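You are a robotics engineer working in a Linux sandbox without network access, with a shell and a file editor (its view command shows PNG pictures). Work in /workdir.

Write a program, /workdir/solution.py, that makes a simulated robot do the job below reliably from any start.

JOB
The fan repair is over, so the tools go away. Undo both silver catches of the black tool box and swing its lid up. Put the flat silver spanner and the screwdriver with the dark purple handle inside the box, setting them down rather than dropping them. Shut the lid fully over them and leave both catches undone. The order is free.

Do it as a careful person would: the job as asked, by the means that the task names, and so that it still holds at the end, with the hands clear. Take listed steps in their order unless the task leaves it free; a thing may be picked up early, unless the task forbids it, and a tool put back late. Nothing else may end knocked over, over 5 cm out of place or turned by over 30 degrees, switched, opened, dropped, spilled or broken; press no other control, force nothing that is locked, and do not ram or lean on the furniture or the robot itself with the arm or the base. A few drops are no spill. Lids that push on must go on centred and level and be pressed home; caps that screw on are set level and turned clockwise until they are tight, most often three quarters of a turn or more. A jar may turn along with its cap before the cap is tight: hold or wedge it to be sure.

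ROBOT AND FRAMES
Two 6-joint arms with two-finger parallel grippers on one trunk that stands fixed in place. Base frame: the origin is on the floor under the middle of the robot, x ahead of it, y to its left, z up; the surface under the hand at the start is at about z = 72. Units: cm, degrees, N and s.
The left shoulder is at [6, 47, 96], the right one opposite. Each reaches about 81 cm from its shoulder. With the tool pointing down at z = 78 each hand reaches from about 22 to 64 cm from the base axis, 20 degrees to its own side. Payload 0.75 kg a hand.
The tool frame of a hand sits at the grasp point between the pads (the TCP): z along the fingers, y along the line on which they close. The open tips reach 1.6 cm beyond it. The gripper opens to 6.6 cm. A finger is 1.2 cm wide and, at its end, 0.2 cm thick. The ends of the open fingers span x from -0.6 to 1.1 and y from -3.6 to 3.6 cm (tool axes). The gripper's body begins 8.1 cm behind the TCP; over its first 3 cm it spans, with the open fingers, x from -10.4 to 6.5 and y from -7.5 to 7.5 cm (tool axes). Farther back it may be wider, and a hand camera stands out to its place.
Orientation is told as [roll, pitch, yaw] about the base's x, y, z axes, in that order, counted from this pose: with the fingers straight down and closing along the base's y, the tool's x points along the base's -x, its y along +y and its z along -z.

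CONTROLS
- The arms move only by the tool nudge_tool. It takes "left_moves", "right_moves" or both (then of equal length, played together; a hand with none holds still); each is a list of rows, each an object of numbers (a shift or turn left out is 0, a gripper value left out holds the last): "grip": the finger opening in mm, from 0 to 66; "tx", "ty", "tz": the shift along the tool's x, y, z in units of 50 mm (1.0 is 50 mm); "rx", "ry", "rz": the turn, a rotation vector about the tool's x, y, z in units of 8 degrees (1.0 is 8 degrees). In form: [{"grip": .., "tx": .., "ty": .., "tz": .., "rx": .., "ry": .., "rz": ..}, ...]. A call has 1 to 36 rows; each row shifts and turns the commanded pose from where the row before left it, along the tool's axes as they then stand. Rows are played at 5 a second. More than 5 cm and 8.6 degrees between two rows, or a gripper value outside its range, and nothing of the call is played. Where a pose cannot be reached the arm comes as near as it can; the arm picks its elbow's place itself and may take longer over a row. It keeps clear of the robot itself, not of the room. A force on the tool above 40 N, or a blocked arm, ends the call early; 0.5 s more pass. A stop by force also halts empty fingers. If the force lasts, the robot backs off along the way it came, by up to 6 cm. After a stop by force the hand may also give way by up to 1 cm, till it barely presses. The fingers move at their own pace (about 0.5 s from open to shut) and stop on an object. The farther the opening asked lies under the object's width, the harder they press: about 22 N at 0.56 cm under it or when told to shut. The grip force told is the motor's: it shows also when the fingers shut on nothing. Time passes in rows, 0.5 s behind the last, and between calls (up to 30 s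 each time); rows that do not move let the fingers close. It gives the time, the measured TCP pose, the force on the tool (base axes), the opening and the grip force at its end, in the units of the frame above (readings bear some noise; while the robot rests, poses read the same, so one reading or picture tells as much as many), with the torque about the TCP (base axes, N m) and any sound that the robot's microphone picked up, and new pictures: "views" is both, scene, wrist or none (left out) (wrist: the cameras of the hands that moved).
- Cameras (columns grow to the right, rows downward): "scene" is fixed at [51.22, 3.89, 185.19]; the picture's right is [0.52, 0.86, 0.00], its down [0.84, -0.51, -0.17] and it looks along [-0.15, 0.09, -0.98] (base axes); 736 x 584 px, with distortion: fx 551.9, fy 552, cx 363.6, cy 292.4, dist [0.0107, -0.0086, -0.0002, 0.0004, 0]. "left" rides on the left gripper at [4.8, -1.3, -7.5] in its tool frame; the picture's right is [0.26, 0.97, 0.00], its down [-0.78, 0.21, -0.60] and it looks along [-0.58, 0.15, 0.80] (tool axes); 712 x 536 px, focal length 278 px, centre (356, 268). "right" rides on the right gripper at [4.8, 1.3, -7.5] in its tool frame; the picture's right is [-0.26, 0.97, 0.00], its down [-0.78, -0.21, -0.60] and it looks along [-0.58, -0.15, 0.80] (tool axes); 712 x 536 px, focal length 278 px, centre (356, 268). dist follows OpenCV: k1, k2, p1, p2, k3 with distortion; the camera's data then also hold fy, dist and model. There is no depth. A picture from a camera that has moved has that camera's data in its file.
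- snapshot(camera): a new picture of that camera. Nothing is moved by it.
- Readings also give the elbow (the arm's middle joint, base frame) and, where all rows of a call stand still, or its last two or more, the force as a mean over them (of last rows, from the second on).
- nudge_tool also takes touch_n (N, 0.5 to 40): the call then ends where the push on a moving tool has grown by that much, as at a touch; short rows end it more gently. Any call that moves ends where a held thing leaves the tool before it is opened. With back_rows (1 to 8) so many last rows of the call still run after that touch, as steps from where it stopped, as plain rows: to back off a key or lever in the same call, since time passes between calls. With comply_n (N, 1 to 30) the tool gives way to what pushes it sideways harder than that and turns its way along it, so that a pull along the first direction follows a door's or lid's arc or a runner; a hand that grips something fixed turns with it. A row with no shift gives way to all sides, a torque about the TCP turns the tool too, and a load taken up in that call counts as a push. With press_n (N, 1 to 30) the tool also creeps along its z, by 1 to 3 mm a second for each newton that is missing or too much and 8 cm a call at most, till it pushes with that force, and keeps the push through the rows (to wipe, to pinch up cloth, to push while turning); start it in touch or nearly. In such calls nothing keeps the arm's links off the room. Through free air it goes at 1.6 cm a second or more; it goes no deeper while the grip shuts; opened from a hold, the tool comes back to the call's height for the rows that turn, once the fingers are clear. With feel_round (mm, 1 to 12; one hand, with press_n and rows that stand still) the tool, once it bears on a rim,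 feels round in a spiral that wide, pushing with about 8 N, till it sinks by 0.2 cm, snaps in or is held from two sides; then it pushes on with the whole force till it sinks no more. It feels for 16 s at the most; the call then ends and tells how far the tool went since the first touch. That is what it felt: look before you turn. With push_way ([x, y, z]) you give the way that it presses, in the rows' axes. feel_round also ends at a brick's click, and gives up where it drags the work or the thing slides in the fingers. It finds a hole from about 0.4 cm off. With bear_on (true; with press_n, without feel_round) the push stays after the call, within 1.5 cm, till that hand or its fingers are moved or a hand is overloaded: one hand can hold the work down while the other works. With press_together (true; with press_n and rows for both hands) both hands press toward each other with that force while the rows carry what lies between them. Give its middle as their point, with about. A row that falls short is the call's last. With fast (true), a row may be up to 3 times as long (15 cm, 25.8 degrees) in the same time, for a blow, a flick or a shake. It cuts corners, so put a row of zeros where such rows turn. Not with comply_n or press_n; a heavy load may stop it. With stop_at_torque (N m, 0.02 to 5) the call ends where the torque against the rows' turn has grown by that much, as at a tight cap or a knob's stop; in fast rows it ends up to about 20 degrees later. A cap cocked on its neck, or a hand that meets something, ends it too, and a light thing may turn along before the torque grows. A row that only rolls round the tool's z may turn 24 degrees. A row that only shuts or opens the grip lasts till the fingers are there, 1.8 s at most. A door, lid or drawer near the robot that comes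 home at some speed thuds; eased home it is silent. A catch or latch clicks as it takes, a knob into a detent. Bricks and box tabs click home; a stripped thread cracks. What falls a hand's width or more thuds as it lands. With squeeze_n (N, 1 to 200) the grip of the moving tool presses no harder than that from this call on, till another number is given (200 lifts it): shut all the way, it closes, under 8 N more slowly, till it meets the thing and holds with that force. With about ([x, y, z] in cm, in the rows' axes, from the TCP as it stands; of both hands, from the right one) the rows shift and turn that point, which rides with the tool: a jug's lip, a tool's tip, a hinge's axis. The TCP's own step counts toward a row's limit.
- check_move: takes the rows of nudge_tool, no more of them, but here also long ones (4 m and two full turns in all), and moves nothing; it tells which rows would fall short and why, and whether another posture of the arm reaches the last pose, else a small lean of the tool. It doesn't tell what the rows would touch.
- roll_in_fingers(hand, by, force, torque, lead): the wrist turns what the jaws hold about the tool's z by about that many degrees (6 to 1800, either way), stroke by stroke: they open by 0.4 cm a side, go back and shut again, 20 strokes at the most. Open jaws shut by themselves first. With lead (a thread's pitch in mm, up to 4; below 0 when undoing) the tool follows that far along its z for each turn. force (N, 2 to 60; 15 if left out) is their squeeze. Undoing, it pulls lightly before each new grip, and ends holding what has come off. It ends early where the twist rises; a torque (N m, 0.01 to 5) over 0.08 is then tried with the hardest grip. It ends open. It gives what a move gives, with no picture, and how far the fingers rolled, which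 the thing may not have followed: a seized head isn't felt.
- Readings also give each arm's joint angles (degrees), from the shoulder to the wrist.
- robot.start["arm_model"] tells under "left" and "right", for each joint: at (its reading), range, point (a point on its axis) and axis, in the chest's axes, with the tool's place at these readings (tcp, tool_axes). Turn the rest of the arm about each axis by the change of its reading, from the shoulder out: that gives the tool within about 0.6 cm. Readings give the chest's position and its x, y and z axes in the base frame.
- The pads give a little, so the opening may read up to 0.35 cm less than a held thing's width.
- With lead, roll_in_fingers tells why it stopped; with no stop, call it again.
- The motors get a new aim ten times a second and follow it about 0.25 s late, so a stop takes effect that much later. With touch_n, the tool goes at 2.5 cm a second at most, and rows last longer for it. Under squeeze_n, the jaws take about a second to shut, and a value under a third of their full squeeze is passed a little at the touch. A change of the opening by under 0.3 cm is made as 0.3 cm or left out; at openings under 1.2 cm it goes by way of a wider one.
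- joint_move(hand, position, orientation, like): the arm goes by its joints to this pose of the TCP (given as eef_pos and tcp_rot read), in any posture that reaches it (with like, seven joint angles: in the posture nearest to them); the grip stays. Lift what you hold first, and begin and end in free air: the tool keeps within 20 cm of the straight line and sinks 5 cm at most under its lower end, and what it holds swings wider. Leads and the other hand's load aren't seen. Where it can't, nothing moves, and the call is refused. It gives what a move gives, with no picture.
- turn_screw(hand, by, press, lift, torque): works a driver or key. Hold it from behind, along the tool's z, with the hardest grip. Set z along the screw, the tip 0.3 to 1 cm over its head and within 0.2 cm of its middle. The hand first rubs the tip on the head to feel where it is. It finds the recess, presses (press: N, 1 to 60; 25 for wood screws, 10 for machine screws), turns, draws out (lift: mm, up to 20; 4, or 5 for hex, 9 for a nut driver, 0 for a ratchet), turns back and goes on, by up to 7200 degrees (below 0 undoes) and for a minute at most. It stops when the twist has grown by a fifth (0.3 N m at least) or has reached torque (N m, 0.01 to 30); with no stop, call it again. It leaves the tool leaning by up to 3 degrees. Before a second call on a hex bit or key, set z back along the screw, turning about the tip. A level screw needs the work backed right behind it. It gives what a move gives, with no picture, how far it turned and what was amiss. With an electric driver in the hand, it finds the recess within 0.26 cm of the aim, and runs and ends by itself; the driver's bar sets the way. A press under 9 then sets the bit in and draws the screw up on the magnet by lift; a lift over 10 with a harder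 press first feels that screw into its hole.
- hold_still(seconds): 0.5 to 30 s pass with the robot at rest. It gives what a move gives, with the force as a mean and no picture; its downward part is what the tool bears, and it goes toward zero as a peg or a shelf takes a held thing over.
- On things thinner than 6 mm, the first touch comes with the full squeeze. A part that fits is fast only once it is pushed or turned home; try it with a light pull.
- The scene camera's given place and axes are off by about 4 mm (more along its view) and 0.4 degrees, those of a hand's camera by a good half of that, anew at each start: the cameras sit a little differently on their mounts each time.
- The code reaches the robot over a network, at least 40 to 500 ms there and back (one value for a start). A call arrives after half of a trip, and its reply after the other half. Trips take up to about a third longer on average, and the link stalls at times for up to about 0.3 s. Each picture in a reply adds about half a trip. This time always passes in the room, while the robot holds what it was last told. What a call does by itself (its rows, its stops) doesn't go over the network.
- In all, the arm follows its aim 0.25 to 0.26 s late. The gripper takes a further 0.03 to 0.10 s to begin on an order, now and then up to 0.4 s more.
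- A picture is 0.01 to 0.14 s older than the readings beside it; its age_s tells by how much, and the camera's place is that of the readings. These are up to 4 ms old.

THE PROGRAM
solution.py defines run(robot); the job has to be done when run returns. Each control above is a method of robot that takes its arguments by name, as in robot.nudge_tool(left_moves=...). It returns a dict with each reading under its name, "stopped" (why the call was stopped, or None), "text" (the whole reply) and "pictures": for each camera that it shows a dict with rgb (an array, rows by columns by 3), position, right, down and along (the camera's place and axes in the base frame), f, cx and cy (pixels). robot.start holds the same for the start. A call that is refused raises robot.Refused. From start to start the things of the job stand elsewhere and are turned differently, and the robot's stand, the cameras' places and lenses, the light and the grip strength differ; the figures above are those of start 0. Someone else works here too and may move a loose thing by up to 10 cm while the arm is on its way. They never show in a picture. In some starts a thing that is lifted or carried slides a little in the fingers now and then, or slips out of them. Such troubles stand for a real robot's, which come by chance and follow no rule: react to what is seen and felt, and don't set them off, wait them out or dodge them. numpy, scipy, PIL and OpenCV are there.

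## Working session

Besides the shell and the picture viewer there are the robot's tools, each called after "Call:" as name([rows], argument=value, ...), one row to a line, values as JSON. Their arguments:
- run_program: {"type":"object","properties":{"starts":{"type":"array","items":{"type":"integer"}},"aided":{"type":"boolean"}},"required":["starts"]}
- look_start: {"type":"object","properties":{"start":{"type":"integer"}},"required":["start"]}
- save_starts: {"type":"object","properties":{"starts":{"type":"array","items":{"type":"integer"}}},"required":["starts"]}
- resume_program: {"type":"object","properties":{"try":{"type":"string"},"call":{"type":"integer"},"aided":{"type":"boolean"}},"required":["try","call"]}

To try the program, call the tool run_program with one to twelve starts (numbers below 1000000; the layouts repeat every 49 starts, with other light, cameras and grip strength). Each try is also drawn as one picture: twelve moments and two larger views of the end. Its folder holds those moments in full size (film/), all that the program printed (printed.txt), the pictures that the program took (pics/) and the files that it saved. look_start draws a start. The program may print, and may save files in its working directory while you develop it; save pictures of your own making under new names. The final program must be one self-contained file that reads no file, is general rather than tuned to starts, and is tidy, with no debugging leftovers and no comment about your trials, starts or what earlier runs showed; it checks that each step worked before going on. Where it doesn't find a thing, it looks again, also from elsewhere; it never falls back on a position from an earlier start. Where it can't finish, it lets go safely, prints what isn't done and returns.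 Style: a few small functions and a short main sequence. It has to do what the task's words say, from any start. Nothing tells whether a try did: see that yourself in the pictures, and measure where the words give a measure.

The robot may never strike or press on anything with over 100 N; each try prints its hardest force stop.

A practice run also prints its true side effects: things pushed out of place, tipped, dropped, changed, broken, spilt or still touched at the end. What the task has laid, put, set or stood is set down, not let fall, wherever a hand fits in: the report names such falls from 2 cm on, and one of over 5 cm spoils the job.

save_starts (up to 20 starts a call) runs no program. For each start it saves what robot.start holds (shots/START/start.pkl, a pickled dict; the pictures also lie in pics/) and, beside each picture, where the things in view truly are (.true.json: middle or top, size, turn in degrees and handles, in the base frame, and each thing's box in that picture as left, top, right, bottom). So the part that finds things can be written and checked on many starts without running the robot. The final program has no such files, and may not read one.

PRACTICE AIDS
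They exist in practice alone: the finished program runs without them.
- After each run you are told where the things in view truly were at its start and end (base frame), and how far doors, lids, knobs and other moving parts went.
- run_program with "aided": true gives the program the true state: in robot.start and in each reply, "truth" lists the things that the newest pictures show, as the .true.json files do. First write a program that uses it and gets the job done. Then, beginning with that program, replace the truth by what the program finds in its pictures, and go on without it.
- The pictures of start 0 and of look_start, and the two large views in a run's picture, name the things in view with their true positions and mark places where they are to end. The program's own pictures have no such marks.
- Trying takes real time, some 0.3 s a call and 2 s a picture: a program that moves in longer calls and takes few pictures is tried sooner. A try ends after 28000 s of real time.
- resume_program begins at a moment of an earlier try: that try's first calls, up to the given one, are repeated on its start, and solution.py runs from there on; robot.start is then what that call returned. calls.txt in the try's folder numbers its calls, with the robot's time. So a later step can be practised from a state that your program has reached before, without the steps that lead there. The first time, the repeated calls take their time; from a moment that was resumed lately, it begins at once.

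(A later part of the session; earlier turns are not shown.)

View /workdir/v/a.png

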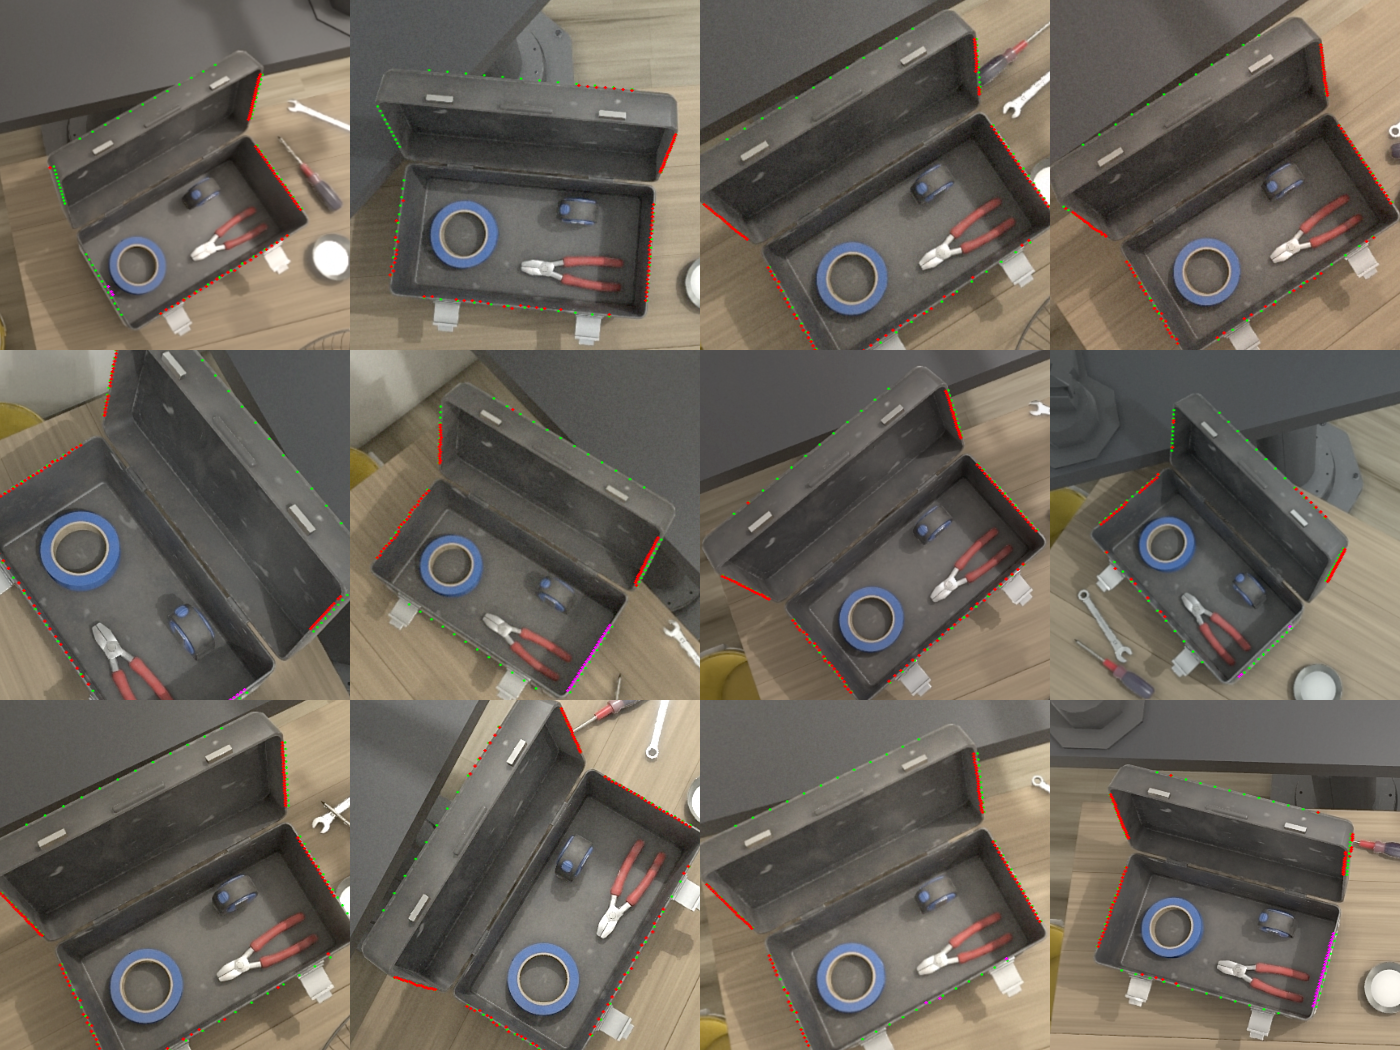

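```bash
cd /workdir && wc -l src/p*.py && cat src/p1.py src/p2.py
```

```text
  315 src/p1.py
  221 src/p2.py
  114 src/p3.py
   97 src/p4.py
  112 src/p45.py
  220 src/p5.py
  236 src/p6.py
   64 src/p7.py
 1379 total
"""Put the spanner and the screwdriver away in the tool box. Units: cm and degrees."""
import copy
import itertools

import cv2
import numpy as np
from scipy.ndimage import map_coordinates
from scipy.spatial.transform import Rotation

X, Y, Z = 0, 1, 2
TABLE = 72.0


class Unfinished(Exception):
    """A step of the job could not be done."""


# ---------------------------------------------------------------- geometry

def shift(x=0.0, y=0.0, z=0.0):
    """Translations as 4x4 matrices; the arguments broadcast."""
    offset = np.stack(np.broadcast_arrays(x, y, z), -1)
    pose = np.tile(np.eye(4), offset.shape[:-1] + (1, 1))
    pose[..., :3, 3] = offset
    return pose


def rot(axis, angle):
    """Rotations about X, Y or Z as 4x4 matrices."""
    i, j = (axis + 1) % 3, (axis + 2) % 3
    pose = np.tile(np.eye(4), np.shape(angle) + (1, 1))
    pose[..., i, i] = pose[..., j, j] = np.cos(np.radians(angle))
    pose[..., j, i] = np.sin(np.radians(angle))
    pose[..., i, j] = -pose[..., j, i]
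    return pose


def small_pose(values):
    return shift(*values[:3]) @ rot(X, values[3]) @ rot(Y, values[4]) @ rot(Z, values[5])


def place(pose, points):
    """Points (n, 3) of a frame, seen from outside it."""
    return np.asarray(points, float) @ np.swapaxes(pose[..., :3, :3], -1, -2) + pose[..., None, :3, 3]


def unit(vectors):
    return vectors / np.linalg.norm(vectors, axis=-1, keepdims=True)


def angle_of(y, x):
    return np.degrees(np.arctan2(y, x))


def wrapped(angle):
    return (angle + 180) % 360 - 180


def step_size(step):
    """Length of a motion in cm, 2.5 degrees of turn counting as 1 cm."""
    turn = np.degrees(np.arccos(np.clip((np.trace(step, axis1=-2, axis2=-1) - 2) / 2, -1, 1)))
    return np.maximum(np.linalg.norm(step[..., :3, 3], axis=-1), turn / 2.5)


def fraction(step, share):
    part = shift(*share * step[:3, 3])
    part[:3, :3] = Rotation.from_rotvec(share * Rotation.from_matrix(step[:3, :3]).as_rotvec()).as_matrix()
    return part


def resampled(points, lengths):
    """Evenly spaced points on a polyline, at most one unit of the given segment lengths apart."""
    along = np.r_[0, np.cumsum(lengths + 1e-6)]
    stops = np.linspace(0, along[-1], int(along[-1]) + 2)
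    return np.stack([np.interp(stops, along, column) for column in points.T], -1)


def grid(*axes):
    """All combinations of the given values, one flat array per axis."""
    return [a.ravel() for a in np.meshgrid(*axes, indexing="ij")]


def choices(*axes):
    """Like grid, as columns that broadcast against the steps of a path."""
    return [column[:, None] for column in grid(*axes)]


inverse = np.linalg.inv

# ---------------------------------------------------------------- the arms

LOWEST = np.array([-45, -55, 27, -168, 12, -168])
HIGHEST = np.array([95, 66, 150, 168, 121, 168])
PARKED = np.array([-15, -20, 91, 0, 109, -15.0])
HAND_LENGTH, TIP = 19.97, 1.6


def link_poses(side, q):
    """Frames of the upper arm, the forearm and the tool; side is 1 (right) or -1 (left)."""
    q = np.moveaxis(np.asarray(q, float), -1, 0)
    upper = shift(6, -47 * side, 96) @ rot(Z, side * q[0]) @ rot(Y, q[1])
    fore = upper @ shift(5.95, 0, 30) @ rot(Y, q[2])
    wrist = fore @ shift(z=30) @ rot(Z, side * q[3]) @ rot(Y, q[4]) @ rot(Z, side * q[5])
    return upper, fore, wrist @ shift(z=HAND_LENGTH)


def joints_for(side, tool):
    """Joint angles that give these tool poses; NaN where there are none."""
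    x, y, z = np.moveaxis((tool @ shift(z=-HAND_LENGTH))[..., :3, 3] - [6, -47 * side, 96], -1, 0)
    upper, kink = np.hypot(5.95, 30), angle_of(5.95, 30)
    bend = np.arccos(np.clip((x * x + y * y + z * z - upper ** 2 - 900) / (60 * upper), -1, 1))
    waist, elbow = angle_of(y, x), np.degrees(bend) + kink
    shoulder = angle_of(np.hypot(x, y), z) - angle_of(30 * np.sin(bend), upper + 30 * np.cos(bend)) - kink
    rest = rot(Y, -shoulder - elbow) @ rot(Z, -waist) @ tool
    q = np.stack([side * waist, shoulder, elbow, side * angle_of(rest[..., 1, 2], rest[..., 0, 2]),
                  np.degrees(np.arccos(np.clip(rest[..., 2, 2], -1, 1))),
                  side * angle_of(rest[..., 2, 1], -rest[..., 2, 0])], -1)
    return np.where(((q >= LOWEST) & (q <= HIGHEST)).all(-1, keepdims=True), q, np.nan)


def gravity_load(q):
    """Rough gravity torque on each joint, in N m."""
    _, shoulder, elbow, roll, pitch, _ = np.moveaxis(np.radians(q), -1, 0)
    fore = shoulder + elbow
    hand = np.sin(fore) * np.cos(pitch) + np.cos(fore) * np.cos(roll) * np.sin(pitch)
    at_elbow = 3.3 * np.sin(fore) + 0.65 * hand
    at_shoulder = at_elbow + 5.7 * np.sin(shoulder) + 1.1 * np.cos(shoulder)
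    return at_shoulder[..., None] * np.eye(6)[1] + at_elbow[..., None] * np.eye(6)[2]


def servo_lag(q, way):
    """How far the command leads the joints while they move the given way (-1 to 1)."""
    load = gravity_load(q)
    return way * ([0.15, 0.5, 0.25, 0.25, 0.27, 0.18] + 0.09 * abs(load)) - load * [0, 0.22, 0.13, 0, 0, 0]


class Arm:
    """One arm, moved in true joint angles: reading errors and joint friction are made up for."""

    def __init__(self, robot, hand):
        self.robot, self.hand, self.side = robot, hand, 1 if hand == "right" else -1
        self.errors = np.zeros(14)      # joint offsets (6), sag (2), camera mount (6)
        self.reply, self.heard = robot.start, ""
        self.command, self.way = self.tool, np.zeros(6)
        self.grip, self.jams = 6.6, []      # jams: tool poses at which the hand met something unforeseen

    @property
    def reading(self):
        return np.delete(self.reply[self.hand + "_joint angles"], 2)

    @property
    def gap(self):
        return self.reply[self.hand + "_finger_gap"]

    @property
    def joints(self):
        return self.corrected(self.reading, self.errors)

    @property
    def tool(self):
        return link_poses(self.side, self.joints)[2]

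    @staticmethod
    def corrected(reading, errors):
        return reading + errors[:6] + gravity_load(reading) * np.r_[0, errors[6:8], 0, 0, 0]

    def as_read(self, q):
        return 2 * q - self.corrected(q, self.errors)

    def camera_pose(self, reading, errors):
        mount = shift(4.8, 1.3 * self.side, -7.5) @ rot(Z, 90 + 14.83 * self.side) @ rot(X, -36.65)
        return link_poses(self.side, self.corrected(reading, errors))[2] @ small_pose(errors[8:]) @ mount

    def follow(self, path, grips=None, pace=2.5, free=True, **options):
        """Go through joint waypoints, about pace cm a row. Tells whether the arm got through."""
        grips = np.r_[self.grip, np.broadcast_to(self.grip if grips is None else grips, len(path))]
        points = np.c_[np.vstack([self.joints, path]), grips, np.pad(np.broadcast_to(pace, len(path)), (1, 0), "edge")]
        points = resampled(points, abs(np.diff(points, axis=0)).max(1) / 2)
        tools = link_poses(self.side, points[:, :6])[2]
        steps = np.maximum(step_size(inverse(tools[:-1]) @ tools[1:]), abs(np.diff(points, axis=0)).max(1) / 3)
        points = resampled(points, steps / points[1:, 7])
        for first in range(0, len(points) - 1, 32):
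            if not self.play(points[first:first + 33], free, **(options if first + 33 >= len(points) else {})):
                return False
        return True

    def play(self, points, free, **options):
        """One call of the robot; in free air its reply also corrects the tracked command."""
        rows = []
        for before, point in zip(points, points[1:]):
            q = point[:6]
            self.way = np.clip(self.way + (q - before[:6]) / 0.12, -1, 1)
            goal = link_poses(self.side, self.as_read(q) + servo_lag(q, self.way))[2]
            step = inverse(self.command) @ goal
            step = fraction(step, min(1, 3.3 / (step_size(step) + 1e-9)))
            self.command = self.command @ step
            turn = Rotation.from_matrix(step[:3, :3]).as_rotvec(degrees=True)
            values = np.r_[step[:3, 3] / 5, turn / 8, np.clip(10 * point[6], 0, 66)]
            rows.append(dict(zip(("tx", "ty", "tz", "rx", "ry", "rz", "grip"), values.tolist())))
        self.grip = points[-1, 6]
        self.reply = self.robot.nudge_tool(**{self.hand + "_moves": rows + [{}] * 2}, **options)
        self.heard += "".join(line for line in self.reply["text"].splitlines() if "heard" in line)
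        slip = inverse(self.command) @ link_poses(self.side, self.reading + servo_lag(self.reading, self.way))[2]
        if self.reply["stopped"] or step_size(slip) > 4:
            self.command, self.way = link_poses(self.side, self.reading)[2], np.zeros(6)
            return False
        if "out of reach" in self.reply["text"]:        # the remaining rows were not played
            self.command = self.command @ slip
        elif free:
            self.command = self.command @ fraction(slip, 0.8 * min(1, 1.5 / (step_size(slip) + 1e-9)))
        return True

    def short_of(self, q):
        """How far the fingertips are from their place at a joint pose."""
        return np.linalg.norm((self.tool - link_poses(self.side, q)[2]) @ [0, 0, TIP, 1])

    def settle(self, q, within=0.12):
        """Home in on a joint pose in free air."""
        for _ in range(3):
            if self.short_of(q) > within:
                self.follow([q])


# ---------------------------------------------------------------- keeping clear

def hand_shape(gap, fingers=5):
    """Balls (x, y, z, radius) that cover the hand, in the tool frame; fewer finger sections leave out the tips."""
    balls = [(0, 0, z, 3.6) for z in (-13, -17, -20)] + [(5, 0, -8, 2.0), (-8, 0, -10.5, 2.6), (-7, 0, -13, 3.2)]
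    balls += [(x, y, -9.8, 1.8) for x in (-1.2, 1.2) for y in (-5.9, -3, 0, 3, 5.9)]
    balls += [(x, j * y, z, 1.25) for x, y, z in ((-9.5, 1, -11), (-0.5, gap / 2 + 2.7, -8)) for j in (-1, 1)]
    sections = (8, 2.4, 3.3), (6, 2.4, 3.0), (3.5, 1.6, 1.9), (1.5, 0.8, 1.1), (0.15, 0.3, 0.6)
    for back, thick, half in sections[:fingers]:
        balls += [(0.2 + i * (half - thick / 2), j * (gap + thick) / 2, TIP - back, thick / 2)
                  for i in (-1, 1) for j in (-1, 1)]
    return np.array(balls)


def block(frame, low, high):
    """An obstacle: the inverse of its centre's pose, and its half sizes."""
    low, high = np.array(low, float), np.array(high, float)
    return np.float32(inverse(frame @ shift(*(low + high) / 2))), np.float32((high - low)[:, None] / 2)


def distance(blocks, points):
    """Distance of points (..., n, 3) from the nearest obstacle."""
    columns, nearest = np.ascontiguousarray(points.reshape(-1, 3).T, np.float32), np.float32(np.inf)
    for to_block, half in blocks:
        out = abs(to_block[:3, :3] @ columns + to_block[:3, 3:]) - half
        nearest = np.minimum(nearest, np.sqrt((np.maximum(out, 0) ** 2).sum(0)) + np.minimum(out.max(0), 0))
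    return nearest.reshape(points.shape[:-1])


def clearance(side, q, shape, blocks):
    """Least room between the obstacles and the arm with this hand shape; -9 out of reach."""
    _, fore, tool = link_poses(side, q)
    points = np.concatenate([place(tool, shape[:, :3]), place(fore, [(0, 0, z) for z in range(0, 30, 5)])], -2)
    return np.nan_to_num((distance(blocks, points) - np.r_[shape[:, 3], [3.8] * 6]).min(-1), nan=-9)


ROBOT = [block(np.eye(4), (-30, -60, 78), (18, 60, 83.5)), block(np.eye(4), (-25, -8, 78), (-8, 8, 200))]
WALLS = [block(np.eye(4), (-50, -120, 0), (150, -76, 200)), block(np.eye(4), (-50, 85, 0), (150, 120, 200))]


def table_top(height=0.0):
    return [block(np.eye(4), (-50, -120, 0), (150, 120, TABLE + height))]


def route(side, start, goal, shape, blocks):
    """Joint waypoints to the goal that keep 3 cm of room, or as much as the ends have, or at need less."""
    rng, share = np.random.default_rng(0), np.linspace(0, 1, 33)[1:-1]
    weights = np.maximum(1 - abs(3 * share[:, None] - np.arange(4)), 0)
    at_start, at_goal = clearance(side, [start, goal], shape, blocks)
    near_ends = np.minimum(at_start + 12 * share, at_goal + 12 * (1 - share))
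    for room, less in ((3, 0.3), (2.5, 0.8), (2, 1.2)):
        for spread in (0, 8, 16, 16, 30, 30, 45, 45):
            vias = np.array([2 * start + goal, start + 2 * goal]) / 3
            vias = vias + spread * (rng.normal(size=(150, 1, 6)) + 0.6 * rng.normal(size=(150, 2, 6)))
            vias = np.clip(vias[:150 if spread else 1], LOWEST, HIGHEST)
            ways = np.concatenate([np.tile(start, (len(vias), 1, 1)), vias, np.tile(goal, (len(vias), 1, 1))], 1)
            ways = ways[(clearance(side, weights @ ways, shape, blocks) >= np.minimum(room, near_ends) - less).all(1)]
            if len(ways):
                return ways[np.linalg.norm(np.diff(ways, axis=1), axis=2).sum(1).argmin(), 1:]
        if start is not PARKED and goal is not PARKED:
            return np.vstack([route(side, start, PARKED, shape, blocks), route(side, PARKED, goal, shape, blocks)])
    raise Unfinished("there is no free way for an arm")


def travel(arm, goal, blocks, grip=None, load=(), **options):
    """Move through free air to a joint pose."""
    shape = np.vstack([hand_shape(arm.gap), hand_shape(arm.gap if grip is None else grip), *load])
    for pace in (2.5, 1.2, 1.2):
        if arm.follow(route(arm.side, arm.joints, goal, shape, blocks), grip, pace, **options):
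            return
    raise Unfinished(f"the {arm.hand} arm is held up on its way")


def path_costs(arm, tools, shape, blocks, room=0.3):
    """How hard these tool paths (paths, poses, 4, 4) are on the arm; infinite where reach or room is lacking."""
    q = joints_for(arm.side, tools)
    strain = np.maximum(1 - np.minimum(q - LOWEST, HIGHEST - q) / [10, 10, 20, 20, 20, 20], 0).sum(-1).max(-1)
    jump = abs(np.diff(q, axis=1)).max((1, 2))
    costs = np.where(jump < 30, 2 * strain + jump / 30, np.inf)
    guard = clearance(arm.side, arm.as_read(q[jump < 30]), hand_shape(6.6), ROBOT)      # as the robot checks itself
    spare = np.minimum(clearance(arm.side, q[jump < 30], shape, blocks) - room, guard - 0.5).min(-1)
    costs[jump < 30] += np.where(spare < 0, np.inf, np.maximum(1.5 - spare, 0) ** 2)
    for jam in arm.jams:
        costs += 6 * np.exp(-(step_size(inverse(jam) @ tools).min(-1) / 7) ** 2)
    return costs


def best_path(arms, tools, cost, shape, blocks):
    """The easiest of these tool paths as (cost, arm, joint path); no arm if none can be followed."""
    costs = cost + np.array([path_costs(arm, tools, shape, blocks) for arm in arms])
    hand, index = np.unravel_index(costs.argmin(), costs.shape)
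    return costs.min(), arms[hand] if costs.min() < np.inf else None, joints_for(arms[hand].side, tools[index])
# ---------------------------------------------------------------- pictures

class View:
    """A picture; a hand's picture keeps the arm and its joint readings."""

    def __init__(self, picture, arm=None):
        self.arm, self.reading = arm, arm and arm.reading
        self.rgb = picture["rgb"]
        self.lens = np.array([[picture["f"], 0, picture["cx"] - 0.5],
                              [0, picture.get("fy", picture["f"]), picture["cy"] - 0.5], [0, 0, 1]])
        if "dist" in picture:
            self.rgb = cv2.undistort(self.rgb, self.lens, np.array(picture["dist"]))
        self.told = shift(*picture["position"])
        self.told[:3, :3] = np.column_stack([picture["right"], picture["down"], picture["along"]])
        self.pose = arm.camera_pose(arm.reading, arm.errors) if arm else self.told
        self.logs = np.log(cv2.GaussianBlur(self.rgb.astype(np.float32), (0, 0), 0.7) + 4)
        self.warmth, self.light = self.logs[..., 0] - self.logs[..., 2], self.logs.mean(-1)

    def pixels(self, points):
        seen = place(inverse(self.pose), points) @ self.lens.T
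        return seen[..., :2] / np.maximum(seen[..., 2:], 1e-3)

    def rays(self, pixels):
        return unit(np.c_[pixels, np.ones(len(pixels))] @ inverse(self.lens).T)

    def unhidden(self, pixels):
        """Which pixels the open fingers leave free."""
        return (pixels[..., 1] < 175) | (abs(pixels[..., 0] - 356) < 70) | (self.arm is None)

    def sample(self, image, pixels):
        """Values at these pixels; NaN outside the picture and on the fingers."""
        values = map_coordinates(image, [pixels[..., 1], pixels[..., 0]], order=1, cval=np.nan)
        return np.where(self.unhidden(pixels), values, np.nan)


def fit(misses, values, sigmas, tolerance, means):
    """Two robust Gauss-Newton steps; misses beyond the tolerance count less and less."""
    for _ in range(2):
        now = misses(values)
        weights = 1 / np.hypot(tolerance, now) / np.sqrt(2)
        slopes = np.array([misses(values + 1e-3 * step) - now for step in np.diag(sigmas)]) * weights / 1e-3
        pull = slopes @ (weights * now) + (values - means) / sigmas
        values = values - sigmas * np.linalg.solve(slopes @ slopes.T + np.eye(len(values)), pull)
    return values


def turned(poses, vectors):
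    return (poses[..., :3, :3] @ vectors[..., None])[..., 0]


def joined(parts):
    return [np.concatenate(column) for column in zip(*parts)]


# ---------------------------------------------------------------- finding the box

HINGE = shift(-10.7, 0, 84.4)       # in the box's frame: x out of its front, z the height
BODY_PROFILE = [(0.8, 72), (0.35, 84.3)]       # (inset from 40 x 21 cm, height)
LID_PROFILE = [(0, 84.4), (0.4, 88.5), (0.56, 89.1), (1.0, 89.54), (1.6, 89.7)]
OPEN_LID_PROFILE = np.add(LID_PROFILE, (0.25, 0))
SHUT, OPEN = 0, 105
CATCH_PIVOT, CATCH_SPACING = shift(10.7, 0, 82.3), 11.2


def flat_pose(values):
    return shift(values[0], values[1]) @ rot(Z, values[2])


def lid_swing(angle):
    """The motion of the lid in the box's frame."""
    return HINGE @ rot(Y, -np.asarray(angle)) @ inverse(HINGE)


def outline(eye, lid, count):
    """Points on the box's silhouette from an eye (box frame), their edges' directions and outward normals."""
    solids = [(0, BODY_PROFILE), (lid, OPEN_LID_PROFILE)] if lid else [(0, BODY_PROFILE[:1] + LID_PROFILE)]
    parts = []
    for swing, profile in solids:
        rings = place(lid_swing(swing), [[(i * (10.5 - inset), j * (20 - inset), z)
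                                          for i, j in ((1, 1), (-1, 1), (-1, -1), (1, -1))] for inset, z in profile])
        starts, edges = rings.reshape(-1, 3), (np.roll(rings, 1, axis=1) - rings).reshape(-1, 3)
        normals = unit(np.cross(starts - eye, edges))
        normals *= np.sign(normals @ (eye - starts.mean(0)))[:, None]
        outer = (normals @ (starts - eye).T).max(1) < 1e-6
        parts.append(joined([((starts + share * edges)[outer], edges[outer], normals[outer])
                             for share in np.linspace(0.14, 0.86, count)]))
    if lid:
        parts = [[column[((own[0] - eye) @ other[2].T).max(1) > 2] for column in own]
                 for own, other in (parts, parts[::-1])]
    return joined(parts)


def find_edges(view, box, lid, reach):
    """Look across the outline for the step from box to background: points, directions and the rays that saw them."""
    points, edges, normals = outline(place(inverse(box), view.pose[None, :3, 3])[0], lid, 24)
    pixels = view.pixels(place(box, points))
    across = unit(view.pixels(place(box, points + 0.05 * normals)) - pixels)
    steps = np.arange(-reach - 1, reach + 1.1, 0.25)
    profile = view.sample(view.warmth + 0.3 * view.light, pixels[:, None] + steps[:, None] * across[:, None])
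    rise = np.nan_to_num(profile[:, 8:] - profile[:, :-8])
    seen = rise.max(1) > 0.14
    return points[seen], edges[seen], view.rays(pixels + steps[4:-4][rise.argmax(1), None] * across)[seen]


def edge_misses(cameras, points, edges, rays):
    """By how many pixels the rays pass the box's edges, for cameras in the box's frame."""
    return 278 * (unit(np.cross(turned(cameras, rays), edges)) * unit(points - cameras[..., :3, 3])).sum(1)


def find_box(view, lid, near, spread, turn):
    """The box as (x, y, heading) around a guess in a scene picture, and the share of its outline that shows."""
    x, y = grid(near[0] + np.arange(-spread, spread + 1), near[1] + np.arange(-spread, spread + 1))
    best = (-np.inf,)
    for heading in near[2] + np.arange(-turn, turn + 1, 3):
        eye = place(inverse(flat_pose((*near[:2], heading))), view.pose[None, :3, 3])[0]
        points, _, normals = outline(eye, lid, 6)
        outside, inside = (view.sample(view.warmth + 0.3 * view.light,
                                       view.pixels(place(flat_pose((x, y, heading)), points + out * normals)))
                           for out in (0.9, -0.9))
        steps = np.clip((outside - inside) / 0.35, -0.3, 1)
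        scores = np.nansum(steps, 1) / len(points)
        top = scores.argmax()
        best = max(best, (scores[top], x[top], y[top], heading, np.nanmean(steps[top])))
    box = np.array(best[1:4], float)
    for reach in (9, 6, 4, 2, 2):
        found = find_edges(view, flat_pose(box), lid, reach)
        found = [column[found[0][:, Z] > TABLE + 1] for column in found]    # the walls mirror the table at their foot
        box = fit(lambda at: edge_misses(inverse(flat_pose(at)) @ view.pose, *found), box, np.ones(3), reach / 8, box)
    return box, best[4]


def lid_top(view, box):
    """Log brightness of the place where the top of the shut lid lies."""
    return top_view(view, flat_pose(box) @ shift(z=89.7), 17)[..., round(9 / CELL):-round(9 / CELL)].mean(0)


def catch_looks(view, box):
    """Log brightness of the places where the undone catches stand out; one row for each catch."""
    side, x, y, z = grid([-1, 1], np.arange(12.5, 15.1, 0.5), np.arange(-1, 1.1, 0.5), [81.7])
    spots = place(flat_pose(box), np.c_[x, y + side * CATCH_SPACING, z])
    return view.sample(view.light, view.pixels(spots)).reshape(2, -1)


def catch_shine(views, box):
    """How much brighter than the wall beside them the places of the shut catches look."""
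    shines = [0.0]
    for view, y in itertools.product(views, (-CATCH_SPACING, CATCH_SPACING)):
        spots = place(flat_pose(box), [(11.7, y, 84), (10.5, y / 2, 83), (10.5, y * 1.5, 83)])
        if unit(view.pose[:3, 3] - spots[0]) @ flat_pose(box)[:3, 0] > 0.35:
            light = view.sample(view.light, view.pixels(spots))
            shines.append(light[0] - light[1:].max())
    return np.nanmedian(shines)


# ---------------------------------------------------------------- calibration

ARM_SIGMAS = np.r_[1, 0.6, 0.6, 4, 1.5, 2, 0.04, 0.1, [0.25] * 3, [0.3] * 3]
SCENE_SIGMAS = np.r_[0.4, 0.4, 1.2, [0.4] * 3]
# In pixels: the misses tolerated, and how far the box's edges are sought in the hands' pictures.
FIT_STAGES = (12, 0), (6, 0), (3, 0), (1.5, 0), (0.8, 0), (4, 16), (2, 8), (1, 4), (0.6, 2.5), (0.5, 2.5)


def features(view):
    """SIFT features as rays and descriptors."""
    grey = (255 * (cv2.cvtColor(view.rgb, cv2.COLOR_RGB2GRAY) / 255) ** 0.6).astype(np.uint8)
    spots, looks = cv2.SIFT_create(2000, contrastThreshold=0.012).detectAndCompute(grey, None)
    pixels = np.array([spot.pt for spot in spots]) - 0.25
    keep = view.unhidden(pixels)
    return view.rays(pixels[keep]), np.sqrt(looks / looks.sum(1, keepdims=True))[keep]


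def matches(views):
    """Pairs of rays to the same spot: first views, their rays, second views, their rays."""
    found, poses, pairs = [features(view) for view in views], np.array([view.pose for view in views]), []
    for i, j in zip(*np.triu_indices(len(views), 1)):
        gaps = np.sqrt(np.maximum(2 - 2 * found[i][1] @ found[j][1].T, 0))
        best, two = gaps.argmin(1), np.partition(gaps, 1, axis=1)
        sure = (two[:, 0] < 0.78 * two[:, 1]) & (gaps.argmin(0)[best] == np.arange(len(best)))
        pair = np.full(sure.sum(), i), found[i][0][sure], np.full(sure.sum(), j), found[j][0][best[sure]]
        near = abs(ray_misses(poses, *pair)) < 50
        pairs.append([column[near & (near.sum() >= 8)] for column in pair])
    return joined(pairs)


def ray_misses(poses, i, first, j, second):
    """By how many pixels matched rays pass each other."""
    base, first, second = unit(poses[i, :3, 3] - poses[j, :3, 3]), turned(poses[i], first), turned(poses[j], second)
    across = np.cross(base, first), np.cross(base, second)
    return 278 * (across[0] * second).sum(1) / np.sqrt((across[0] ** 2 + across[1] ** 2).sum(1))


def calibrate(arms, views, scene, box):
    """Fit both arms' errors, the scene camera's and the box's place to all pictures.

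    The views come arm by arm. Gives the scene camera's pose, the box and the median miss in pixels."""
    readings = [np.reshape([view.reading for view in views if view.arm is arm], (-1, 6)) for arm in arms]
    pairs, views = matches(views), views + [scene]

    def cameras(values):
        hands = [arm.camera_pose(*known) for arm, *known in zip(arms, readings, values[:28].reshape(2, 14))]
        return np.concatenate(hands + [[scene.told @ small_pose(values[28:34])]])

    def misses(values):
        poses = cameras(values)
        in_box = inverse(flat_pose(values[34:])) @ poses
        return np.r_[ray_misses(poses, *pairs), edge_misses(in_box[seen_by], *edges)]

    values = means = np.r_[np.zeros(34), box]
    for tolerance, reach in FIT_STAGES:
        for view, pose in zip(views, cameras(values)):
            view.pose = pose
        found = [find_edges(view, flat_pose(values[34:]), SHUT, reach) for view in (views if reach else [scene])]
        edges = joined(found)
        seen_by = np.repeat(np.arange(-len(found), 0), [len(part[0]) for part in found])
        values = fit(misses, values, np.r_[ARM_SIGMAS, ARM_SIGMAS, SCENE_SIGMAS, 2, 2, 2], tolerance, means)
    arms[0].errors, arms[1].errors = values[:28].reshape(2, 14)
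    for view, pose in zip(views, cameras(values)):
        view.pose = pose
    return values[34:], np.median(abs(misses(values)))
```

```bash
cd /workdir && cat dev/t53.py; echo ------; cat dev/t54.py; echo -----; cat dev/mkopen.py; cat mk.sh; cat edlib.py
```

```text
exec(open('/workdir/dev/t52.py').read().split("if __name__")[0])
D=pickle.load(open('open.pkl','rb'))
for x in D: x['v']=mkview(x['first'])
def evaluate(f,tag,show=0.6):
    E=[]
    for x in D:
        b,sh=f(x['v'],OPEN,x['prior'],12,36)
        e=np.r_[(inverse(flat_pose(x['exp']))@flat_pose(b))[:2,3],wrapped(b[2]-x['exp'][2]),sh]; E.append(e)
    E=np.array(E); rev=np.array([abs(wrapped(x['exp'][2]))<90 for x in D])
    print(tag,'rms norm',np.sqrt((E[~rev,:3]**2).mean(0)),'rev',np.sqrt((E[rev,:3]**2).mean(0)),rev.sum(),'min share',E[:,3].min().round(2))
    print('    ',[(x['name'],e[:3].round(1).tolist()) for x,e in zip(D,E) if abs(e[:2]).max()>show or abs(e[2])>1.5],flush=True)
if __name__=='__main__':
    evaluate(find_box,'now')
    R=[x for x in D if abs(wrapped(x['exp'][2]))<90]; ims=[]
    for x in R[-12:]:
        v=x['v']; B=flat_pose(x['exp']); P,Ed,rays=find_edges(v,B,OPEN,4); px=(rays/rays[:,2:])@v.lens.T
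        im=draw(v,x['exp'],(0,255,0)); im=dots(v,px[P[:,2]>73,:2],(0,0,255),im,16); im=dots(v,px[P[:,2]<73,:2],(255,0,255),im,16)
        c=v.pixels(place(B,[(-9,0,92)]))[0].astype(int); im=cv2.copyMakeBorder(im,200,200,200,200,0); ims.append(im[c[1]+25:c[1]+375,c[0]+25:c[0]+375])
    cv2.imwrite('v/a.png',np.vstack([np.hstack(ims[i:i+4]) for i in (0,4,8)]))
------
exec(open('/workdir/dev/t53.py').read().split("if __name__")[0])
x,y=np.meshgrid(np.arange(9,17.01,.05),np.arange(-4,4.01,.05)); A=[]
for d in D:
    if d['name'] in('032_start7','033_start16','047_start110'): continue
    v=d['v']
    for s in(-1,1):
        P=np.stack([x,y+s*11.2,82.3-(x-10.7)*.176],-1); px=v.pixels(place(flat_pose(d['first']['box']),P))
        A.append([v.sample(v.warmth+.3*v.light,px),v.sample(v.light,px)])
A=np.array(A); A-=np.nanmean(A[...,-10:],axis=(2,3),keepdims=True); M=np.nanmedian(A,0)
print('along x',np.c_[x[0],M[0,75:86].mean(0),M[0,108]][40::4].round(2).tolist())
print('across at 12.5',np.c_[y[:,0],M[0,:,70]][24:-24:4].round(2).tolist())
print('across at 14.7',np.c_[y[:,0],M[0,:,114]][40:-40:4].round(2).tolist())
print('step pct',np.nanpercentile(A[:,0,70:90,60:80].mean((1,2)),[0,5,25,50,75,95,100]))
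cv2.imwrite('v/a.png',cv2.resize(np.uint8(np.clip(np.hstack([M[0],M[1]])*250+150,0,255)),None,fx=2,fy=2))
-----
exec(open('/workdir/dev/t52.py').read().split("if __name__")[0])
import re
D=[]
for d in sorted(glob.glob('runs/0[34]*')):
    if not os.path.exists(d+'/views.pkl') or not os.path.exists(d+'/trace.txt') or not os.path.exists(d+'/s0.pkl'): continue
    try: L=[l for l in pickle.load(open(d+'/views.pkl','rb')) if l['tag']=='look']
    except Exception as e: continue
    if not L: continue
    T=open(d+'/trace.txt').read().splitlines(); s0=st(d+'/s0.pkl'); n=int(d.split('start')[1])%49
    _,th=shot(n); t0=th['tool box']; t0=np.array([*t0['centre'][:2],t0['yaw']-90.]); off=s0['box']-t0; off[2]=wrapped(off[2])
    tr=None; est=s0['box']
    for l in T:
        m=re.search(r'lid (\S+) box \[(\S+), (\S+), \S+\] (\S+) t',l)
        if m: tr=np.array([float(m[2]),float(m[3]),float(m[4])-90]); ang=float(m[1])
        m=re.match(r' look \[(.*)\] (\d+)',l)
        if m and m[2]=='105' or tr is not None and ang>95 and l.startswith((' find','==')): break
        if m: est=np.array(m[1].split(),float)
    if tr is None: continue
    exp=tr+off; exp[2]=est[2]+wrapped(exp[2]-est[2])
    D.append(dict(name=d[5:],first=L[0],last=L[-1],prior=est,exp=exp,ang=ang))
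pickle.dump(D,open('open.pkl','wb')); print(len(D))
for x in D:
    e=(inverse(flat_pose(x['exp']))@flat_pose(x['first']['box']))[:2,3]; a=wrapped(x['first']['box'][2]-x['exp'][2])
    if abs(e).max()>0.45 or abs(a)>1.2: print(x['name'],x['exp'].round(1),x['ang'],e.round(2),round(a,1))
#!/bin/bash
cd /workdir; cat src/p*.py dev/util.py dev/$1.py > solution.py; python -m py_compile solution.py
from sub import *
import glob
def where(a):
    f=[g[9:] for g in sorted(glob.glob('/workdir/src/p*.py')) if a in open(g).read()]; assert len(f)==1,(a,f); return f[0]
def S(a,b): sub(where(a),a,b)
def B(a,z,b): between(where(a),a,z,b)
```

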